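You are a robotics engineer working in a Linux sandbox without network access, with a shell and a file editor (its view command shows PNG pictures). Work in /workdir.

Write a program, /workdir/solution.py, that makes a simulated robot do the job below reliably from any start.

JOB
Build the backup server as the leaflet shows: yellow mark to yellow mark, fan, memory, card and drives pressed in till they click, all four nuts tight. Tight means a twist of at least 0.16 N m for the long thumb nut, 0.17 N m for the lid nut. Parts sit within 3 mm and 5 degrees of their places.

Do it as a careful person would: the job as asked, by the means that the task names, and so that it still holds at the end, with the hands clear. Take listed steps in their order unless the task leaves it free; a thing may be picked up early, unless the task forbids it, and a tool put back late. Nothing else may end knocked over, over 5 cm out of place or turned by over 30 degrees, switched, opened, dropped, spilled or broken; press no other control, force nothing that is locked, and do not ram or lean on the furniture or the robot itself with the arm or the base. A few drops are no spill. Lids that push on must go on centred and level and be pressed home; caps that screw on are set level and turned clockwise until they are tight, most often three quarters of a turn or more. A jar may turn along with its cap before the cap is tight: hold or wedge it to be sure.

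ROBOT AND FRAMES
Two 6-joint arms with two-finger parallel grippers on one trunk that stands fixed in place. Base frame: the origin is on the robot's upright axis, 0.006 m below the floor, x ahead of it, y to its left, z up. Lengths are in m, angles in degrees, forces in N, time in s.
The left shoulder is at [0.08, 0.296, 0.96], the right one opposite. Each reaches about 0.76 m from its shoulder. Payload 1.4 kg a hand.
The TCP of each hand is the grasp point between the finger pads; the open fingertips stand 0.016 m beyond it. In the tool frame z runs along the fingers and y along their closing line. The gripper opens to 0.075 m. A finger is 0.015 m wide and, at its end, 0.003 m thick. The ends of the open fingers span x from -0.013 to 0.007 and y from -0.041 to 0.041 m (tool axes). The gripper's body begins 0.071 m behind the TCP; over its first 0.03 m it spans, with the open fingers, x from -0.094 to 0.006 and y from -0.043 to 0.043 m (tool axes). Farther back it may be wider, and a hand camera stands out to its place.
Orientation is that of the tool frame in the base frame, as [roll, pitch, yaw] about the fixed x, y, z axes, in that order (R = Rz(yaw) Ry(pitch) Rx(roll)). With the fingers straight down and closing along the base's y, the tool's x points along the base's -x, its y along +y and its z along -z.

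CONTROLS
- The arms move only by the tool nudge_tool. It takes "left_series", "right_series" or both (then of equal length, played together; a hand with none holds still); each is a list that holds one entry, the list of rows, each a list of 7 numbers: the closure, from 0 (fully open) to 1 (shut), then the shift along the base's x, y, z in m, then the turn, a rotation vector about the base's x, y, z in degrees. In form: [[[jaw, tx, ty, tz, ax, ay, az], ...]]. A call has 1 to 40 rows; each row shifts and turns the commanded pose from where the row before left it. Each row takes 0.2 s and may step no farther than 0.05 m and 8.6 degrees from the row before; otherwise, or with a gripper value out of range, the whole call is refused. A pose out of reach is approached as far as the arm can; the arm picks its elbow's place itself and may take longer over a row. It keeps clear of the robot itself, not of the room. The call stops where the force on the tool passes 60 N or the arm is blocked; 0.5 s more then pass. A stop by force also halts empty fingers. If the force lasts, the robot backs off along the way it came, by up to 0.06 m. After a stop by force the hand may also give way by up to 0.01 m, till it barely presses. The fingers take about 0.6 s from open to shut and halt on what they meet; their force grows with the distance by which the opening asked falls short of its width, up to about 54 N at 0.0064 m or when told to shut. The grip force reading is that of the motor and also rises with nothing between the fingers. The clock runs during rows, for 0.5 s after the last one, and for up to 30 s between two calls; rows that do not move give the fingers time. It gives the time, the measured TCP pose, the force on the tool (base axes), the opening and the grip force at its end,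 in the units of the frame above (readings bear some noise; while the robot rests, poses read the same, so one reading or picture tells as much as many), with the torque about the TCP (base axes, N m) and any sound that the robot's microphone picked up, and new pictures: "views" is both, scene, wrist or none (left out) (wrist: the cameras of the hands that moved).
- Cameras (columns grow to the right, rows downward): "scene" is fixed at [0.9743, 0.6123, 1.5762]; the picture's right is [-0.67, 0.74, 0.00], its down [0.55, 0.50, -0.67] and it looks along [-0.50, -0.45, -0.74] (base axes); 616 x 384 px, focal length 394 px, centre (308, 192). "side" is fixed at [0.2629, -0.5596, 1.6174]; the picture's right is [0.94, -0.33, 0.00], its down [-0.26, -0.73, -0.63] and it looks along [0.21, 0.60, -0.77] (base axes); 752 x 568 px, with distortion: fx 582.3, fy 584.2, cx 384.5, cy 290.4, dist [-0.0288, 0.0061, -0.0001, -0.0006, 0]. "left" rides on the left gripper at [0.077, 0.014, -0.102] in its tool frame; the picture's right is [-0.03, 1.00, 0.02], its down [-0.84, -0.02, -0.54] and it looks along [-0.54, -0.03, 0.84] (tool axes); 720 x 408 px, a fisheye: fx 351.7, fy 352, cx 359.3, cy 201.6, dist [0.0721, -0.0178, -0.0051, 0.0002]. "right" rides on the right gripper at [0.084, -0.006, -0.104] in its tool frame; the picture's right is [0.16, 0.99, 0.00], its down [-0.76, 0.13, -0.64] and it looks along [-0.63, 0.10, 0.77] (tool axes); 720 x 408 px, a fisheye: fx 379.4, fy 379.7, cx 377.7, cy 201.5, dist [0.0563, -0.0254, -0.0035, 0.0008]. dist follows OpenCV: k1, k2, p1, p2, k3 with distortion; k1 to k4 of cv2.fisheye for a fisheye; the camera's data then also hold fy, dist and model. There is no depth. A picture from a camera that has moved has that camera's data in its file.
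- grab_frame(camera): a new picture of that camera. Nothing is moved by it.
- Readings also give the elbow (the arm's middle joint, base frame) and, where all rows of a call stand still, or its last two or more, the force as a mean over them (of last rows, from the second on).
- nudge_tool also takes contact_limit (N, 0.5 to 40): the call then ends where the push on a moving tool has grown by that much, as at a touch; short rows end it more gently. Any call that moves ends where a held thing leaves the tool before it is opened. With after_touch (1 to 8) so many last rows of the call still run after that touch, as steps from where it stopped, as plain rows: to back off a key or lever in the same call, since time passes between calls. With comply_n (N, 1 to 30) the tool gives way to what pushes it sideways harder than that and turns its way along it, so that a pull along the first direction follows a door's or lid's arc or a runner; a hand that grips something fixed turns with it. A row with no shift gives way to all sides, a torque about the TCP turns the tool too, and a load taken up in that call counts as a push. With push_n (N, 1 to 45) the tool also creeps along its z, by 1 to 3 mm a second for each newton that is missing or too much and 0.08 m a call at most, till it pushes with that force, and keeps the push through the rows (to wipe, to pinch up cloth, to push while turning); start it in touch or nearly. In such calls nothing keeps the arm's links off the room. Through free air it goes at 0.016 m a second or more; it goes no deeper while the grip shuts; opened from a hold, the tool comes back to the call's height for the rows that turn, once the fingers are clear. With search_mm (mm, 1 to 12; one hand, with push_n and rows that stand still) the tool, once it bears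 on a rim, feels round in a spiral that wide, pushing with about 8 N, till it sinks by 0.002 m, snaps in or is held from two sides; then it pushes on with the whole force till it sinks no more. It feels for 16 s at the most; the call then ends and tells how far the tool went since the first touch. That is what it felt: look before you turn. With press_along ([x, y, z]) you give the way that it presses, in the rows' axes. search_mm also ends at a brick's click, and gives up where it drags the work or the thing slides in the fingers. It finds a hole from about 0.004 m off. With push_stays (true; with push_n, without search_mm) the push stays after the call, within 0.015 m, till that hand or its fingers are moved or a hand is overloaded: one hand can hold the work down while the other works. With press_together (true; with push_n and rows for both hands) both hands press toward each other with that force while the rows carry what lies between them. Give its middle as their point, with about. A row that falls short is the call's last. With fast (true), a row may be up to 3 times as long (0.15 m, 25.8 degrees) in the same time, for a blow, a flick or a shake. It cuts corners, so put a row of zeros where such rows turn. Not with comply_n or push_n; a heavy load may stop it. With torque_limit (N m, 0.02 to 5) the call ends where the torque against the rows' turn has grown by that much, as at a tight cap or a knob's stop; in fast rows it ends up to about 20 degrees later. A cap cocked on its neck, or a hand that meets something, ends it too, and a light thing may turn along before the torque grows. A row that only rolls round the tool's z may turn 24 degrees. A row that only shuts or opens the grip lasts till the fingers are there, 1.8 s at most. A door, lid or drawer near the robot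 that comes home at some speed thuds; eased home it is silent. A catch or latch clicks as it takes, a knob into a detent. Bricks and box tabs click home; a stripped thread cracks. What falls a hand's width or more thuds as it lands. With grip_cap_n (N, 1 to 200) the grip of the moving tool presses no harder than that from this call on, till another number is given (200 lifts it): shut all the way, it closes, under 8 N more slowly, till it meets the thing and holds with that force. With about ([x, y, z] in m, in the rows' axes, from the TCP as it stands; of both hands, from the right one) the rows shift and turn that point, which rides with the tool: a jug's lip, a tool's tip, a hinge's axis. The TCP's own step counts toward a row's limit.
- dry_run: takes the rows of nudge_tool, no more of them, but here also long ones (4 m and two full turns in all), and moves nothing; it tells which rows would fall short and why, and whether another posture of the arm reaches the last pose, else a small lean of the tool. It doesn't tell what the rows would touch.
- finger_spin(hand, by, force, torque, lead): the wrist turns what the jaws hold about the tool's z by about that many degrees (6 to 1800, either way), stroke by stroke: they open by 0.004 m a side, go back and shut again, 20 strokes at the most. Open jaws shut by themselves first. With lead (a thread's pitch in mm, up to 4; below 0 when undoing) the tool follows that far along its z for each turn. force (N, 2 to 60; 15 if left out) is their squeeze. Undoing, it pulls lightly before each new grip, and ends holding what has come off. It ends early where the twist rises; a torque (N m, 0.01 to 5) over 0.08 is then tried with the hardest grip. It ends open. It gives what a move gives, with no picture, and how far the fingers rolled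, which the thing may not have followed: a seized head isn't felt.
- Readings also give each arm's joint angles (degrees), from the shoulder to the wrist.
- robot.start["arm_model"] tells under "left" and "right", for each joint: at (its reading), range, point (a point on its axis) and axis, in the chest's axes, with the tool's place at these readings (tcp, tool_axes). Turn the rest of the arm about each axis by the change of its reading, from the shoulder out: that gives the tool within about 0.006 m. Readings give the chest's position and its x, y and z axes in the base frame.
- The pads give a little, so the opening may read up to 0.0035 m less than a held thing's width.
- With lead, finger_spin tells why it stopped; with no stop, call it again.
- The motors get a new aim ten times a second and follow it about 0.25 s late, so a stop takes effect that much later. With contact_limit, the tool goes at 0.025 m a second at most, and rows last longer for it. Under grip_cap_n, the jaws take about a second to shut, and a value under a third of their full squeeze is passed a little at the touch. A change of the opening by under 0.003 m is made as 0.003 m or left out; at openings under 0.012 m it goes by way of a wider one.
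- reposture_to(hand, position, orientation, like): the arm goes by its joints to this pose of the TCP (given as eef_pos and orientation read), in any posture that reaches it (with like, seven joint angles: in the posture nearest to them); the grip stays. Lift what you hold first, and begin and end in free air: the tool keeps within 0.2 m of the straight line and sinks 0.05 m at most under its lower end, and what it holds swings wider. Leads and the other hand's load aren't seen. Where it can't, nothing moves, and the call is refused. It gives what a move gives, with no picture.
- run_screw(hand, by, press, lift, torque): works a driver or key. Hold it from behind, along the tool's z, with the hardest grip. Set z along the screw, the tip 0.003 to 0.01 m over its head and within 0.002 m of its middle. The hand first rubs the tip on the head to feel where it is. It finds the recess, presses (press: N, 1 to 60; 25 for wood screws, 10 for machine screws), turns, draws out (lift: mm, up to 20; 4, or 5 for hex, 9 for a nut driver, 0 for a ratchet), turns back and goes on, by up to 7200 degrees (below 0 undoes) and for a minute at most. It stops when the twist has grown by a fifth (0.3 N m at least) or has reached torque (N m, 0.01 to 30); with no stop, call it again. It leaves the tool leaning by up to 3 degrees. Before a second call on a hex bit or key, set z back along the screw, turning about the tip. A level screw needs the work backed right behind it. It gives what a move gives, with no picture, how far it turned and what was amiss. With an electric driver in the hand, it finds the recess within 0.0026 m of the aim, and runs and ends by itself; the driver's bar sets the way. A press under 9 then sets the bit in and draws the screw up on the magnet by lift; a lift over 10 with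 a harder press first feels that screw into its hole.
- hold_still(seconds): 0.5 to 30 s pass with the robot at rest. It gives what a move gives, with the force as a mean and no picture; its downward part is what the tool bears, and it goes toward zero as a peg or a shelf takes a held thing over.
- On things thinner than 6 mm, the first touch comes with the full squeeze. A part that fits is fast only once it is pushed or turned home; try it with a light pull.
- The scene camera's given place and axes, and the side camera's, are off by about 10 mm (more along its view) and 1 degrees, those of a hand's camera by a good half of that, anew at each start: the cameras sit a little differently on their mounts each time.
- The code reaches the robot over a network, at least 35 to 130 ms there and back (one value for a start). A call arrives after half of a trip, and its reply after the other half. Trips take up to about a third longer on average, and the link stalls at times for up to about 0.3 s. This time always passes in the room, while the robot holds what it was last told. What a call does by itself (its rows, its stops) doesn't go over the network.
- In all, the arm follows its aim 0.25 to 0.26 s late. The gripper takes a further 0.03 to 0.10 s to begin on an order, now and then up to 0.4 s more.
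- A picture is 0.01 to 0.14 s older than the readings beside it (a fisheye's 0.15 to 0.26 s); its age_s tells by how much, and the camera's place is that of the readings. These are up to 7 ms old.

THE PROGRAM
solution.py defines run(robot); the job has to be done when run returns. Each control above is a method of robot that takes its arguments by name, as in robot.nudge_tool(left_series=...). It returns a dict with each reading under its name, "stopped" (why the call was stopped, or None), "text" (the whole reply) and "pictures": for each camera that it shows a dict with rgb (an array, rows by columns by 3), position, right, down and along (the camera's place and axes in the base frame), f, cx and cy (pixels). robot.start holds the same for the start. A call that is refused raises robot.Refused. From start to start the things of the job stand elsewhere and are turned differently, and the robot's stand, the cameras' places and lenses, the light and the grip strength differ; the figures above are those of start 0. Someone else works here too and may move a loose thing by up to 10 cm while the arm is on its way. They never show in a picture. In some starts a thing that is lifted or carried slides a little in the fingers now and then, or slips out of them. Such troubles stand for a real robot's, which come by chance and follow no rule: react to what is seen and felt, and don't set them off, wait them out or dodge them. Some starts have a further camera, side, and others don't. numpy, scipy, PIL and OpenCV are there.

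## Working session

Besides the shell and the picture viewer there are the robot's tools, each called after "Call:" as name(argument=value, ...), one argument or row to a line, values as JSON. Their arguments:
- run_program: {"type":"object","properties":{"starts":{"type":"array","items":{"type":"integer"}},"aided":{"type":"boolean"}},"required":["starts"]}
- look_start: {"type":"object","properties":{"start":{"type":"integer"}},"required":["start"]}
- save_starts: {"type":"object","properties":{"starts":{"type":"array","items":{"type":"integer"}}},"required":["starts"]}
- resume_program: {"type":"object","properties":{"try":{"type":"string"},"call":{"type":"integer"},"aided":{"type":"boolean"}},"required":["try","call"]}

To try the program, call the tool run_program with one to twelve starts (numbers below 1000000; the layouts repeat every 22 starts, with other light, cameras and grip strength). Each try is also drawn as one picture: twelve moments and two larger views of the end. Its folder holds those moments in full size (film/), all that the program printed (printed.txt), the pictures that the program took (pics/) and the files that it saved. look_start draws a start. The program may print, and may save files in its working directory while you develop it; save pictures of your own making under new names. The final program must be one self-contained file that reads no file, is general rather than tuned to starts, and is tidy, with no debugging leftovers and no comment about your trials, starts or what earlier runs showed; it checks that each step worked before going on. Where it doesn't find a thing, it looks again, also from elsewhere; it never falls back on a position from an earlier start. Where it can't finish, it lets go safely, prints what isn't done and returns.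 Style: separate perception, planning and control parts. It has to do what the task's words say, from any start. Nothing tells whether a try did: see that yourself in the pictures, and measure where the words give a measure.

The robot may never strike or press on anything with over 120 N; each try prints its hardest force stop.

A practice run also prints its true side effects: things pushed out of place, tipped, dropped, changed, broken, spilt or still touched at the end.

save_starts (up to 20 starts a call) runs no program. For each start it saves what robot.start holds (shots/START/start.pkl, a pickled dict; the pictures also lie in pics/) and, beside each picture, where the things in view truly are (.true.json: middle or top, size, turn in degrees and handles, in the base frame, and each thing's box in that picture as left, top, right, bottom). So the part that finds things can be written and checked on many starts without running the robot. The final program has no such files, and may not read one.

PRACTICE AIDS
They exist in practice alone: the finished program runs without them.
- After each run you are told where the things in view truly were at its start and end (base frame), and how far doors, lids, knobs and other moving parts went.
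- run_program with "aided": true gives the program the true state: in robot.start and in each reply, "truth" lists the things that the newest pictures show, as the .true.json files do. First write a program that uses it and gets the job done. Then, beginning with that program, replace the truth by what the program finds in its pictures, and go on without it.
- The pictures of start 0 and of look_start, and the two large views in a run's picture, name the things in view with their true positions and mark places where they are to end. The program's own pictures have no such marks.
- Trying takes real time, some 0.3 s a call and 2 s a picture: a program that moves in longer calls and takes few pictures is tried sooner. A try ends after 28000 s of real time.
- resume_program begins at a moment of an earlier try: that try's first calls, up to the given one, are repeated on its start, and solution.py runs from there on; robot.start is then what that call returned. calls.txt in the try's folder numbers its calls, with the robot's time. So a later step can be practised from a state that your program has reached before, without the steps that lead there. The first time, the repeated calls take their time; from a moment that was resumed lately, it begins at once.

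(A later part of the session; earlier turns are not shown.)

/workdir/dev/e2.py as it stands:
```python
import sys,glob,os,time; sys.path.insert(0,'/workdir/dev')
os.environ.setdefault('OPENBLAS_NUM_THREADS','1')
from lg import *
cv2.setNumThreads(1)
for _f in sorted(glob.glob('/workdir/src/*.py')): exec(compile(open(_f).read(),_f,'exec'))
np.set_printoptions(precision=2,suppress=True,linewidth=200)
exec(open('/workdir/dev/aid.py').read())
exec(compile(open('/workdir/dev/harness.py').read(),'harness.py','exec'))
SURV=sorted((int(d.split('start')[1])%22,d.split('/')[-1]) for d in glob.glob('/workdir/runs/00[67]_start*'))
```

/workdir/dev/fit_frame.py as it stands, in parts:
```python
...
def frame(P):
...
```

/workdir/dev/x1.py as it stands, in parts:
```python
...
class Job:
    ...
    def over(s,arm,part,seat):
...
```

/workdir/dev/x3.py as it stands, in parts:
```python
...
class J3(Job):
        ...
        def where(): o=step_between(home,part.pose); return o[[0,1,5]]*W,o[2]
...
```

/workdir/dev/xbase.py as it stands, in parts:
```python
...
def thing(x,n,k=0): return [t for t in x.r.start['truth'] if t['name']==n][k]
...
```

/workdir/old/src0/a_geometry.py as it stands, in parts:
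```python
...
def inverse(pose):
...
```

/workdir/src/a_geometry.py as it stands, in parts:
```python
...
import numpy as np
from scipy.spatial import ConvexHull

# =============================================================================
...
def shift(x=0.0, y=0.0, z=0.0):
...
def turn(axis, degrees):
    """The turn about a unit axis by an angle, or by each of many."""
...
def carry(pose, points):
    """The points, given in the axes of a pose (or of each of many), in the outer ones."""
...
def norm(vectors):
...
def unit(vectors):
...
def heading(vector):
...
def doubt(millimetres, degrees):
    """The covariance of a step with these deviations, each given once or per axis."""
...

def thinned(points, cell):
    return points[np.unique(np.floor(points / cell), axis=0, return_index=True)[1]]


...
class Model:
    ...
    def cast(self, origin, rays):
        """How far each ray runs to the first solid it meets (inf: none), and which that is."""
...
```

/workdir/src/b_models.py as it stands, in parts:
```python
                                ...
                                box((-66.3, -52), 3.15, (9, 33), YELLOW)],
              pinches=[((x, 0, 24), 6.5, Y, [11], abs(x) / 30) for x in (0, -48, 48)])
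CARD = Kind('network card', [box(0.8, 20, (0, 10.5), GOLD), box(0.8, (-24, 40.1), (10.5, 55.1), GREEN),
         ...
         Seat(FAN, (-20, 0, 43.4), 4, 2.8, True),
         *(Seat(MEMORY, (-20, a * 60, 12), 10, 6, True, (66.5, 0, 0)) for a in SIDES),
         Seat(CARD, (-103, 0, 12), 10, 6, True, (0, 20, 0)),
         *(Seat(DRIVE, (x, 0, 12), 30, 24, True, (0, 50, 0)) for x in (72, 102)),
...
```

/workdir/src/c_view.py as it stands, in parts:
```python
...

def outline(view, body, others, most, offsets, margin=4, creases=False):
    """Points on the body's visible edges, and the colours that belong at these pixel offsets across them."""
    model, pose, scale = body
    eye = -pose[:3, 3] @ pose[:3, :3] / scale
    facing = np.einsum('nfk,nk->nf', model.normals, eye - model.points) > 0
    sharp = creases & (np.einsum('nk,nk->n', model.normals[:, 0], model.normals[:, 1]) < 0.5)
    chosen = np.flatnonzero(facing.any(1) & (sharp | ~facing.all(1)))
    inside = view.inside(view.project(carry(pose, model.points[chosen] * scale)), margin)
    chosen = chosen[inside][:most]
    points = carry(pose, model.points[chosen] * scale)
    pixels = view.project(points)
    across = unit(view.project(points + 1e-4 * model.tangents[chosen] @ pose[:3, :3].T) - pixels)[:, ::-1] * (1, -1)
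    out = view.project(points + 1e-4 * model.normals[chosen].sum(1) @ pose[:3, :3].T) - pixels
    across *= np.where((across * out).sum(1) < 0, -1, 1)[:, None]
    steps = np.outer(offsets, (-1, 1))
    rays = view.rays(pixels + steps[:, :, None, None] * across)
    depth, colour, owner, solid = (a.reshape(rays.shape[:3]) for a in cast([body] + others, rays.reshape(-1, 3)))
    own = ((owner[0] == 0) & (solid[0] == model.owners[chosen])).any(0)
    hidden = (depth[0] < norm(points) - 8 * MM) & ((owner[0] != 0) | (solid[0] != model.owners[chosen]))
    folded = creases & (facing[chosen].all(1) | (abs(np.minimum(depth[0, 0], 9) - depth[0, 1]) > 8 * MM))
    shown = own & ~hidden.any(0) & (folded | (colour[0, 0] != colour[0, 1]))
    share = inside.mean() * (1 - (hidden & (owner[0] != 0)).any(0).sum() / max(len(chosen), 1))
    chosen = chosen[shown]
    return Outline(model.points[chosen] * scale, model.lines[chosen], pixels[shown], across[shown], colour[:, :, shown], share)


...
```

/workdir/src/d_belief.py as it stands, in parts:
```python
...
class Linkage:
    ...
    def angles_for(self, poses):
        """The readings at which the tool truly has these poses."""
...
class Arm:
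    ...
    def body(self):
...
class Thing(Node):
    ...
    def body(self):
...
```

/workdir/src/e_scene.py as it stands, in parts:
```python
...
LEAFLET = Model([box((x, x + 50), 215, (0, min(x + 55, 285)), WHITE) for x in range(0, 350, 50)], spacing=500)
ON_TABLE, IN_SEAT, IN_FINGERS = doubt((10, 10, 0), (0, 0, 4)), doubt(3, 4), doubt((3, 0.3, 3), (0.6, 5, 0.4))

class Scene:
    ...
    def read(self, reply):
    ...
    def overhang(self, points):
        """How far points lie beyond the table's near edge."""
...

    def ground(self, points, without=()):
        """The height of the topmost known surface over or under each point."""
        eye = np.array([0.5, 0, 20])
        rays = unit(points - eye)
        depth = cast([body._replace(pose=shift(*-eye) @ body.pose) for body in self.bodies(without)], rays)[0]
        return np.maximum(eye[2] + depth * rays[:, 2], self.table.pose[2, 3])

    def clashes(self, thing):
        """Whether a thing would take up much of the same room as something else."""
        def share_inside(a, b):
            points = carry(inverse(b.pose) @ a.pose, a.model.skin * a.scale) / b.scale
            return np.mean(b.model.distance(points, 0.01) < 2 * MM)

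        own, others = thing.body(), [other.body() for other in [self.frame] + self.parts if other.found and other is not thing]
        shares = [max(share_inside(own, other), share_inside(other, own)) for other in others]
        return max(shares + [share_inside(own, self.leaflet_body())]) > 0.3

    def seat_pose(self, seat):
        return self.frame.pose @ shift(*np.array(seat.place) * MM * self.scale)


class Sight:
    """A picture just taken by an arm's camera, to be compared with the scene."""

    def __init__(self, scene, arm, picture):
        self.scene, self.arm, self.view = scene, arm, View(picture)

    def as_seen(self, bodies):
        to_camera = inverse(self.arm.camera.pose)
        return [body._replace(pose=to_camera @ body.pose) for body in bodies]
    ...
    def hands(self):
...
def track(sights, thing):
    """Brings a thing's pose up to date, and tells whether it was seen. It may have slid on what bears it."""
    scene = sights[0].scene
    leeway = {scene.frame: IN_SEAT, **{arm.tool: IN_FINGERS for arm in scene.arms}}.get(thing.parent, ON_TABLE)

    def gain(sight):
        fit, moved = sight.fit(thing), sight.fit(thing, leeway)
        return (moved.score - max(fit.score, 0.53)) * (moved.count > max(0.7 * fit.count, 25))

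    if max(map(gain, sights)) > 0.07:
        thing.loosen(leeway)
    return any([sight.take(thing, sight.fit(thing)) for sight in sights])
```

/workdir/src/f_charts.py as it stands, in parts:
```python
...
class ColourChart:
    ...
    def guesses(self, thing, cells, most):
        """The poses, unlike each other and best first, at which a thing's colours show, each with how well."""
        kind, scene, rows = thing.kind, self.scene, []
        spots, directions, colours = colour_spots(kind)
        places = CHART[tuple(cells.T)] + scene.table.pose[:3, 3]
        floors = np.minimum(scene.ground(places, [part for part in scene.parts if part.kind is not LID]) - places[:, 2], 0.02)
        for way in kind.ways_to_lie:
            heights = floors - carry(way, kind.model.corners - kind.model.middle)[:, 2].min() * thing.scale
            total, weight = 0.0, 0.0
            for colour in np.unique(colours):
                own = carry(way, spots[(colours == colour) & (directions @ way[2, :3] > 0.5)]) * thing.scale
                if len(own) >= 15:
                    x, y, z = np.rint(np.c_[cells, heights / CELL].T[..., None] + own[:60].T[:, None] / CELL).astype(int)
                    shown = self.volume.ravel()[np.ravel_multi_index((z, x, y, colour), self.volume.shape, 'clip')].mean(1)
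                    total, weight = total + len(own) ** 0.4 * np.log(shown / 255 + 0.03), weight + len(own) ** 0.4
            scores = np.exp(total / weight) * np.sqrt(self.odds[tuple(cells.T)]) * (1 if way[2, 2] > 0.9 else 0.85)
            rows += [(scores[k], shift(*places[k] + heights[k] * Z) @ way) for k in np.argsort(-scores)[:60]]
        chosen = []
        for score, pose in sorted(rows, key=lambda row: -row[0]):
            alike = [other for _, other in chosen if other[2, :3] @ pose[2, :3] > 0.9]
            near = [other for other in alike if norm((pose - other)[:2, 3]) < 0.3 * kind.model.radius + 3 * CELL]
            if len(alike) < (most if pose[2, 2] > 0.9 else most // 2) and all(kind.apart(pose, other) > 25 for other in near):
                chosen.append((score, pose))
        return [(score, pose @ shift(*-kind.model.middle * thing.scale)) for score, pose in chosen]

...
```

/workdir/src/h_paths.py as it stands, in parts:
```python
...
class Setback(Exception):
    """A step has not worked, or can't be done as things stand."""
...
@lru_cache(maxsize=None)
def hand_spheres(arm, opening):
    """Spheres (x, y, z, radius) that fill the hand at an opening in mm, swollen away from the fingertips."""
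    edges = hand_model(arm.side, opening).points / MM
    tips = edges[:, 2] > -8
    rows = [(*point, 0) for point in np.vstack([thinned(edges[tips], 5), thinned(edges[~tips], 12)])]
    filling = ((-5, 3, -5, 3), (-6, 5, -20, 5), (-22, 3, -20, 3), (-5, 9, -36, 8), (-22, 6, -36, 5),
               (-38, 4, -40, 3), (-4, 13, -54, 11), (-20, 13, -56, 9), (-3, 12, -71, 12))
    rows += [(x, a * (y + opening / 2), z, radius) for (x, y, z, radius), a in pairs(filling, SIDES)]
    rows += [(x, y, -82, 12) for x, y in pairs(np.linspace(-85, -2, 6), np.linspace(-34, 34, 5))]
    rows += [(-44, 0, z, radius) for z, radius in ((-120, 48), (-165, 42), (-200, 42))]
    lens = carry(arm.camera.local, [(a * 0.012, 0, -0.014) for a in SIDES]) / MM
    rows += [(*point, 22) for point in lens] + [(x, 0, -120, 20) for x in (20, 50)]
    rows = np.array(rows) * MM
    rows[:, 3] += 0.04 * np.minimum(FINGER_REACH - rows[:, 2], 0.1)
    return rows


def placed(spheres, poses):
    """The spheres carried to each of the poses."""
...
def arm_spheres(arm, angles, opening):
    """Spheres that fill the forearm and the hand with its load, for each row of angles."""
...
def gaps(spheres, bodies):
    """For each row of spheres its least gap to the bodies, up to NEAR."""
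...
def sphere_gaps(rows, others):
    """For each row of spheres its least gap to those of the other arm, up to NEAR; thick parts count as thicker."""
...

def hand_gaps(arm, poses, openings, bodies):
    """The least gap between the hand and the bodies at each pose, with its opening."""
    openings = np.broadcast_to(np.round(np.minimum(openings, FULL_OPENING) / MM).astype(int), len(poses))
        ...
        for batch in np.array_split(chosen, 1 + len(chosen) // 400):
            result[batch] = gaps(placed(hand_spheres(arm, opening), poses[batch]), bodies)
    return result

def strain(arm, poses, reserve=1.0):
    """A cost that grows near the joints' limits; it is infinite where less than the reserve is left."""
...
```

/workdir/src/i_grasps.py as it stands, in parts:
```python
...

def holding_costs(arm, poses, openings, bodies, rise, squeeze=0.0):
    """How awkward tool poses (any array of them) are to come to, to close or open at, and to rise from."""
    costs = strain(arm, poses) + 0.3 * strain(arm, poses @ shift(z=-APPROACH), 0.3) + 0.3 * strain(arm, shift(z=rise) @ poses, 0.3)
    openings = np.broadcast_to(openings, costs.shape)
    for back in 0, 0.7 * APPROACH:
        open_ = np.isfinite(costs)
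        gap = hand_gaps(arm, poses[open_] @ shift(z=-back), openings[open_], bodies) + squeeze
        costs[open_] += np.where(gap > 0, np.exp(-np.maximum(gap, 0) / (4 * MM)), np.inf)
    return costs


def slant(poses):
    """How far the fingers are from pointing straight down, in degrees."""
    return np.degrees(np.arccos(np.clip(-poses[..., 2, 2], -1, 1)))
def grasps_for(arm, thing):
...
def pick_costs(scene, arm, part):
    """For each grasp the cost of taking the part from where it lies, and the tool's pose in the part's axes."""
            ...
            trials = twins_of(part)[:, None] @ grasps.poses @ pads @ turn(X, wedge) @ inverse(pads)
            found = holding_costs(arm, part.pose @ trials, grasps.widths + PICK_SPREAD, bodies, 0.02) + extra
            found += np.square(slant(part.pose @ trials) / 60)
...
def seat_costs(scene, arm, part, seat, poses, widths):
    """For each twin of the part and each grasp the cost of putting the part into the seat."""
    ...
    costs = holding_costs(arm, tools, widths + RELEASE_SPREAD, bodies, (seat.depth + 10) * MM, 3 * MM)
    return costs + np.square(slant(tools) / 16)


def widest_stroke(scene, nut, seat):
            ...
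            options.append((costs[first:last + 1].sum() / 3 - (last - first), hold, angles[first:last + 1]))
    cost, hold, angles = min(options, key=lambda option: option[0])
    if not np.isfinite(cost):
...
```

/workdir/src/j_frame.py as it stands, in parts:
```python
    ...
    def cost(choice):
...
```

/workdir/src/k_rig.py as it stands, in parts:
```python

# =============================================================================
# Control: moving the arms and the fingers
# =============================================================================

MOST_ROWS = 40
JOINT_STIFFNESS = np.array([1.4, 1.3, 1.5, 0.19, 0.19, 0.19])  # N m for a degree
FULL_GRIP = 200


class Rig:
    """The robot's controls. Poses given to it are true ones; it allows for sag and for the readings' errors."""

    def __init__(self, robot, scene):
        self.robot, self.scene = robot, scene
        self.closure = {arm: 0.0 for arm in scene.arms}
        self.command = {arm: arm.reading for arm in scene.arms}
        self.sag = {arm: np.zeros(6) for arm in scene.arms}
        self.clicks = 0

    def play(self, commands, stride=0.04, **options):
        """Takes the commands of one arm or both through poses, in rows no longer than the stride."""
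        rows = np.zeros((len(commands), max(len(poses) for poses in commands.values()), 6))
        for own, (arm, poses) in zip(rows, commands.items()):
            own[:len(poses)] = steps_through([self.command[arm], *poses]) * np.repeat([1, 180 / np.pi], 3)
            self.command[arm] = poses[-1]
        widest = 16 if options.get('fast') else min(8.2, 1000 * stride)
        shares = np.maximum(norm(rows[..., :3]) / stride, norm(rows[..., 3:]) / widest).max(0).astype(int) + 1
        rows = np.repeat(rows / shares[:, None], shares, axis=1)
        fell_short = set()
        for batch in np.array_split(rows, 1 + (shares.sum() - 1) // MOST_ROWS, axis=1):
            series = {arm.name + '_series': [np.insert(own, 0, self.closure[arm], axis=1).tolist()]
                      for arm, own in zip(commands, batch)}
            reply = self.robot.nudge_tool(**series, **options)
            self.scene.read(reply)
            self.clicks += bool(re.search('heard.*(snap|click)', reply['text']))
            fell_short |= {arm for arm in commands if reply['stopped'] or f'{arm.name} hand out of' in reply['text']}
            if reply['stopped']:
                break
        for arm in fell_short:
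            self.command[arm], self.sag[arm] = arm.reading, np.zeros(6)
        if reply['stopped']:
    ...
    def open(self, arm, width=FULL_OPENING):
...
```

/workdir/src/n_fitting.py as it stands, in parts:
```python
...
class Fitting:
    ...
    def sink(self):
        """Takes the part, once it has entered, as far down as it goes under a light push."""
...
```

```bash
cd /workdir/runs; grep -h -E "=> (memory|network|server)" 015_start*/say.txt | tr -s ' ' | cut -c1-110 | sort | head -24; for f in 015_start*/say.txt; do awk '/=> (memory|network)/{printf "%s:%s ", $2, p; p=""} /press/{p=$2}' $f; done; echo; grep -h -B12 -m1 "=> memory" 015_start9/say.txt | tr -s ' ' | cut -c1-170; grep -n -A14 "^def guarded" ../dev/x1.py
```

```text
 => memory module est [-1.9 -0.6 -0.3] true [0.1 0.6 3.2 0. 4. ] clicks 1
 => server lid est [-0.2 0.6 1.3] true [ 0. -1.1 0.1 -180. 0. ] clicks 1
 => server lid est [-0.6 -0. 1.3] true [ 0. 0. 0.4 -180. 0. ] clicks 0
 => server lid est [-0.6 0.1 0.4] true [ -0.6 1.3 0.3 -180. 0. ] clicks 1
memory:-50.0 
137:def guarded(fn):
138-    def run(robot):
139-        try: fn(LogRobot(robot))
140-        except Exception: say(traceback.format_exc()); print(traceback.format_exc()[-300:])
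141-    return run
142-@guarded
143-def run(robot):
144-    j=Job(robot); j.survey(); checkpoint(j,'survey'); j.drag(); checkpoint(j,'drag'); j.build(range(13))
```

```bash
cd /workdir; git init -q . 2>/dev/null; cp -r src /tmp/src_old; python - <<'E'
def sub(p,*prs):
    s=open(p).read()
    for a,b in zip(prs[::2],prs[1::2]):
        assert a in s,(p,a); s=s.replace(a,b)
    open(p,'w').write(s)
def cut(p,a,b,new):
    s=open(p).read(); i=s.index(a); j=s.index(b,i+1) if b else len(s); open(p,'w').write(s[:i]+new+s[j:])
open('dev/ed.py','w').write('''import glob
def _f(p): return glob.glob('/workdir/src/%s_*.py'%p)[0] if len(p)<3 else p
def sub(p,*prs):
    p=_f(p); s=open(p).read()
    for a,b in zip(prs[::2],prs[1::2]):
        assert a in s,(p,a); s=s.replace(a,b)
    open(p,'w').write(s)
def cut(p,a,b,new):
    p=_f(p); s=open(p).read(); i=s.index(a); j=s.index(b,i+1) if b else len(s); open(p,'w').write(s[:i]+new+s[j:])
''')
E
rm -rf .git; mv src/o_nuts.py src/p_nuts.py; mv src/n_fitting.py src/o_fitting.py; mv src/k_rig.py src/l_rig.py; mv src/j_frame.py src/k_frame.py
cd dev; python - <<'E'
from ed import *
sub('b',"pinches=[((x, 0, 24), 6.5, Y, [11], abs(x) / 30) for x in (0, -48, 48)])","pinches=[*(((x, 0, 22), 6.5, Y, [9], abs(x) / 30) for x in (0, -24, 24, -54, 54)), ((0, 0, 16.5), 33, Z, [2], 3)])",
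 "10, 6, True, (66.5","10, 8.7, True, (66.5","10, 6, True, (0, 20","10, 8.7, True, (0, 20")
sub('c','def outline(view','''def ground(bodies, points):
    """The height of the bodies' topmost surface over or under each point."""
    eye = np.array([0.5, 0, 20])
    rays = unit(points.reshape(-1, 3) - eye)
    depth = cast([body._replace(pose=shift(*-eye) @ body.pose) for body in bodies], rays)[0]
    return np.maximum(eye[2] + depth * rays[:, 2], 0).reshape(points.shape[:-1])


def outline(view''')
cut('e','    def ground(','    def clashes','')
sub('f',"        floors = np.minimum(scene.ground(places, [part for part in scene.parts if part.kind is not LID]) - places[:, 2], 0.02)\n",
"        floors = np.clip(ground(scene.bodies(without=set(scene.parts) - {scene.lid}), places) - places[:, 2], 0, 0.02)\n")
sub('e',"ON_TABLE, IN_SEAT, IN_FINGERS = doubt((10, 10, 0), (0, 0, 4)), doubt(3, 4), doubt((3, 0.3, 3), (0.6, 5, 0.4))",
"""
# How far a thing may have slid unnoticed, by what bears it.
ON_TABLE, AT_REST = doubt((10, 10, 0), (0, 0, 4)), doubt((9, 9, 2), (4, 4, 8))
IN_SEAT, IN_FINGERS = doubt(3, 4), doubt((3, 0.3, 3), (0.6, 5, 0.4))""",
"""    leeway = {scene.frame: IN_SEAT, **{arm.tool: IN_FINGERS for arm in scene.arms}}.get(thing.parent, ON_TABLE)
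""","""    leeways = {scene.frame: IN_SEAT, **{arm.tool: IN_FINGERS for arm in scene.arms}}
    leeway = leeways.get(thing.parent, AT_REST if thing in scene.parts else ON_TABLE)
""")
cut('e','    def seat_pose','class Sight','''    def loose_parts(self):
        return [part for part in self.parts if part.parent in (self.table, self.board)]

    def landmarks(self):
        """The frame, and the topmost of the large parts built into it."""
        return [self.frame] + [part for part in (self.sink, self.lid) if part.parent is self.frame][-1:]

    def seat_pose(self, seat):
        """Where a part belongs. The fan's seat goes with the heat sink, which has some play."""
        place = shift(*np.array(seat.place) * MM * self.scale)
        if seat.kind is FAN and self.sink.parent is self.frame:
            place = shift(*self.sink.local[:2, 3], place[2, 3]) @ turn(Z, heading(self.sink.local[:, 0]))
        return self.frame.pose @ place


''')
sub('h','''def hand_spheres(arm, opening):''','''def hand_spheres(arm, opening, swelling=0.04):''',"+= 0.04 * np.minimum","+= swelling * np.minimum",
"def hand_gaps(arm, poses, openings, bodies):","def hand_gaps(arm, poses, openings, bodies, swelling=0.04):","placed(hand_spheres(arm, opening), poses[batch])","placed(hand_spheres(arm, opening, swelling), poses[batch])")
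cut('i','def holding_costs','def slant','''def holding_costs(arm, poses, openings, bodies, rise, squeeze=0.0):
    """How awkward tool poses (any array of them) are to come to, to close or open at, and to rise from."""
    costs = strain(arm, poses) + 0.3 * strain(arm, poses @ shift(z=-APPROACH), 0.3) + 0.3 * strain(arm, shift(z=rise) @ poses, 0.3)
    openings = np.broadcast_to(openings, costs.shape)
    for back in 0, 0.7 * APPROACH:
        left = np.isfinite(costs)
        costs[left] += np.where(hand_gaps(arm, poses[left] @ shift(z=-back), openings[left], bodies) > -squeeze, 0, np.inf)
    left = np.isfinite(costs)
    costs[left] += np.logaddexp(0, -hand_gaps(arm, poses[left], openings[left], bodies, 0.16) / (2.5 * MM))
    return costs


''')
open('../src/j_itinerary.py','w').write('''

# =============================================================================
# Planning: a part's way to its seat, by way of the table or the other hand if need be
# =============================================================================

DETOUR = 6.0
ON_EDGE = MEMORY, CARD, DRIVE
AROUND_HAND = np.moveaxis(np.mgrid[-160:170:6, -110:110:6, -290:80:6], 0, -1).astype(np.float32) * MM


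def reach_costs(arm, places):
    """How awkward it is to take hold of something at each of these places from above."""
    tilts = np.arange(0, 60, 8)
    poses = turn(Z, heading((places - arm.linkage.root).T))[:, None] @ turn(Y, 180 - tilts)
    poses[..., :3, 3] = places[:, None] + 0.04 * Z
    return (strain(arm, poses) + np.square(tilts / 16)).min(1)


def resting_poses(scene, part, giver, takers, bodies):
    """Poses in which the giver can stand a part in the open for one of the takers (each with its cost), and their costs."""
    def disc(radius):
        return cv2.getStructuringElement(cv2.MORPH_ELLIPSE, (2 * int(radius / CELL) + 1,) * 2)

    heights = ground(bodies, CHART + scene.table.pose[:3, 3])
    level = cv2.morphologyEx(heights, cv2.MORPH_GRADIENT, disc(part.kind.model.corners.max(0)[:2].min() + 0.012)) < 1.5 * MM
    floor = (heights < scene.table.pose[2, 3] + 0.01) & (ground([scene.frame.body()], CHART) == 0)
    if scene.lid.parent is scene.frame:
        floor |= abs(heights - scene.lid.pose[2, 3]) < 6 * MM
    aside, boards = CHART @ scene.edge[:3, 1], [thing.middle @ scene.edge[:3, 1] for thing in scene.things[:3] if thing.found]
    cells = 3 * np.argwhere((level & floor & (aside > min(boards) - 0.1) & (aside < max(boards) + 0.1))[::3, ::3])
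    places = (CHART + heights[..., None] * Z)[tuple(cells.T)]
    turns = turn(Z, range(0, 360, 15))
    feet = places[:, None, None] + carry(turns, thinned(part.kind.model.skin * (1, 1, 0), 0.012))
    under = np.ravel_multi_index(np.rint((feet - CHART[0, 0]) / CELL).astype(int).T[:2], heights.shape, 'clip').T
    costs = np.min([reach_costs(arm, places) + cost for arm, cost in takers.items()], 0)[:, None]
    costs = costs + np.exp(np.minimum(scene.overhang(feet).max(-1) / 0.006 + 3, 9))
    for margin, weight in (0.01, 3000), (0.028, 80), (0.055, 25):
        costs += weight * np.maximum(cv2.dilate(heights, disc(margin)).ravel()[under].max(-1) - places[:, 2:] - MM, 0)
    chosen = []
    for index in np.argsort(costs.min(1) + 0.4 * reach_costs(giver, places))[:300]:
        if len(chosen) < 8 and all(norm(places[index] - places[other]) > 0.04 for other in chosen):
            chosen.append(index)
    poses = np.array([shift(*places[index]) for index in chosen])[:, None] @ turns
    return poses.reshape(-1, 4, 4), costs[chosen].ravel()


def set_down_costs(scene, arm, part, poses, widths, takers, bodies):
    """For each grasp the least cost of standing the part somewhere for a taker, and the pose for that."""
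    rests, costs = resting_poses(scene, part, arm, takers, bodies)
    rests, costs = (array[costs <= costs.min() + 12] for array in (rests, costs))
    costs = costs[:, None] + holding_costs(arm, rests[:, None] @ poses, widths + PICK_SPREAD, bodies, 0.02, MM)
    costs += np.square(slant(poses) / 40)
    return costs.min(0), rests[costs.argmin(0)]


@lru_cache(maxsize=None)
def room_round(arm):
    """The gap to the half-open hand, at each point of a grid in the tool's axes."""
    room = np.ones(AROUND_HAND.shape[:3], np.float32)
    for sphere in hand_spheres(arm, 24).astype(np.float32):
        room = np.minimum(room, norm(AROUND_HAND - sphere[:3]) - 1.35 * sphere[3])
    return room


def meeting_poses(scene):
    """Poses, turned every way, that a part may have between the two hands."""
    random, poses = np.random.default_rng(0), np.tile(np.eye(4), (6000, 1, 1))
    poses[:, :3, :3] = Rotation.from_quat(random.standard_normal((len(poses), 4))).as_matrix()
    poses[:, :3, 3] = random.uniform((0.3, -0.1, 0.17), (0.48, 0.1, 0.26), (len(poses), 3))
    return scene.table.pose @ poses


def meeting_ease(scene, arm, poses):
    """How easily (0 to 1) the arm holds a part, for each grasp and each meeting pose."""
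    meetings = meeting_poses(scene)
    costs = [strain(arm, meetings @ pose) + 0.3 * strain(arm, meetings @ (pose @ shift(z=-APPROACH))) for pose in poses]
    return np.exp(-np.float32(costs))


def meeting_pose(scene, giving, taking):
    """Where a part can best pass from one hold to the other."""
    holds, bodies = (giving, taking), scene.bodies(without=[giving.arm.load]) + [TRUNK]
    ease = np.prod([meeting_ease(scene, hold.arm, [hold.pose])[0] for hold in holds], 0)
    for pose in meeting_poses(scene)[np.argsort(-ease)[:np.count_nonzero(ease)]]:
        a, b = (arm_spheres(arm, arm.linkage.angles_for(pose @ grasp @ [shift(), shift(z=-APPROACH)]), width + PICK_SPREAD)
                for arm, grasp, width in holds)
        if gaps(np.hstack([a, b]), bodies).min() > 0.02 and sphere_gaps(a, b[0]).min() > 0:
            return pose
    raise Setback('the hands have no room to meet')


class Itinerary:
    """What it costs to get a part into a seat from any grasp: at once, by setting it down, or by handing it over."""

    def __init__(self, scene, part, seat):
        self.scene, self.part, self.seat = scene, part, seat
        self.grasps = {arm: grasps_for(arm, part) for arm in scene.arms}
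        self.direct = {arm: self.seating(arm, poses, widths)[0] + costs for arm, (poses, widths, costs) in self.grasps.items()}

    def seating(self, arm, poses, widths):
        """For each grasp the cost of seating the part with it, and the twin of the seat for that."""
        costs = seat_costs(self.scene, arm, self.part, self.seat, poses, widths)
        return costs.min(0), self.part.kind.twins[costs.argmin(0)]

    @cached_property
    def ease(self):
        return {arm: meeting_ease(self.scene, arm, grasps.poses) for arm, grasps in self.grasps.items()}

    def handovers(self, arm, poses, ease):
        """The cost of passing the part from each of these grasps to each of the other hand's."""
        other, rows = self.scene.other(arm), []
        for pose in poses:
            spheres = placed(hand_spheres(other, 24), inverse(pose) @ self.grasps[other].poses)
            cells = np.moveaxis(spheres[..., :3] - AROUND_HAND[0, 0, 0], -1, 0) / (6 * MM)
            rows.append((map_coordinates(room_round(arm), cells, order=1, cval=1) - 1.35 * spheres[..., 3]).min(1))
        choice = ease @ self.ease[other].T
        costs = DETOUR + 8 * np.exp(-np.array(rows) / (7 * MM)) + 1 / (choice + 0.01)
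        return np.where((np.array(rows) > 3 * MM) & (choice > 0.1), costs, np.inf)

    @cached_property
    def relayed(self):
        """For each grasp the cost of getting to the seat with up to two handovers."""
        left, right = self.scene.arms
        links, costs = self.handovers(left, self.grasps[left].poses, self.ease[left]), self.direct
        for _ in range(2):
            onward = {left: (links + costs[right]).min(1), right: (links.T + costs[left]).min(1)}
            costs = {arm: np.minimum(self.direct[arm], self.grasps[arm].costs + onward[arm]) for arm in onward}
        return costs

    def detour(self, arm, poses, widths):
        """For each grasp the cost of getting to the seat with a change of grasp, and the next hold or resting pose."""
        scene, part, other = self.scene, self.part, self.scene.other(arm)
        if part.kind in ON_EDGE:
            costs = self.handovers(arm, poses, meeting_ease(scene, arm, poses)) + self.relayed[other]
            return costs.min(1), [Hold(other, self.grasps[other].poses[k], self.grasps[other].widths[k]) for k in costs.argmin(1)]
        takers = {taker: costs.min() + DETOUR for taker, costs in self.direct.items()}
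        return set_down_costs(scene, arm, part, poses, widths, takers, scene.bodies(without=[part]))

    def first_hold(self):
        """The whole cost, and the hold in which the part is best picked up."""
        picks, options = {arm: pick_costs(self.scene, arm, self.part) for arm in self.grasps}, [(np.inf, None)]
        floor = min(costs.min() for costs, _ in picks.values()) + min(costs.min() for costs in self.direct.values())
        for onward, least in (self.seating, 0), (self.detour, floor + DETOUR):
            for arm, (costs, poses) in picks.items():
                able = np.isfinite(costs)
                if able.any() and cheapest(options)[0] > least:
                    poses, widths = poses[able], self.grasps[arm].widths[able]
                    totals = costs[able] + onward(arm, poses, widths)[0]
                    options += [(total, Hold(arm, pose, width)) for total, pose, width in zip(totals, poses, widths)]
        return cheapest(options)
''')
sub('a',"from scipy.spatial import ConvexHull\n","from scipy.ndimage import map_coordinates\nfrom scipy.spatial import ConvexHull\nfrom scipy.spatial.transform import Rotation\n",
"def thinned(",'''def cheapest(options):
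    """The option that begins with the least cost."""
    return min(options, key=lambda option: option[0])


def thinned(''')
sub('i',"min(options, key=lambda option: option[0])","cheapest(options)",
"""    return costs + np.square(slant(tools) / 16)
""","""    off_centre = norm(carry(poses, [FINGER_REACH * Z])[:, 0, :2])
    return costs + np.square(slant(tools) / 16) + seat.clicks * np.square(off_centre / 0.022)
""","bodies, 0.02) + extra","bodies, 0.03) + extra")
E
cat t4.py; sed -n 12,60p x1.py | cut -c1-160 | head -5
```

```text
from x5 import *
import x5,x1
x5.say=x1.say=lambda *a:None if a[0].startswith('  ') and 'vant' not in a[0] and 'spanner' not in a[0] else print(*a); x5.checkpoint=lambda *a:print('t %.0f'%D.t,'calls',D.n,'cpu %.0f'%time.process_time()) if a[1][0]=='p' else 0
L=[e[1] for e in load(SURV[int(sys.argv[1])][1]) if e[0] in('start','survey')]; sc=Scene(L[0]); aided_init(sc,L); os.chdir('/tmp')
j=J5.__new__(J5); j.scene=sc; j.rig=Rig(LogRobot(FakeRobot(sc)),sc); j.hands=Hands(j.rig)
Rig.look=lambda s,a,t:set(t)
@wrap(Hands,'reach_for')
def _(s,go,hold,part): D.width=hold.width; go()
@wrap(Spanner,'come_on')
def _(s,go): D.width=s.hold.width; go()
@wrap(Hands,'let_go')
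def _(s,go,arm,sup): s.rig.lead({arm:[j.F.tool_at(offset(),0)]}); go()
Fitting.sink=lambda s:s.rig.lead({s.arm:[s.tool_at(offset(),0)]})
j.drag(); j.build(range(13))
        for a in sc.arms:
            s=Sight(sc,a,r['pictures'][a.name])
            if rnd==0: s.fit_fingers()
            for th in sc.things[:2 if rnd==0 else None]:
                if th not in T: continue
```

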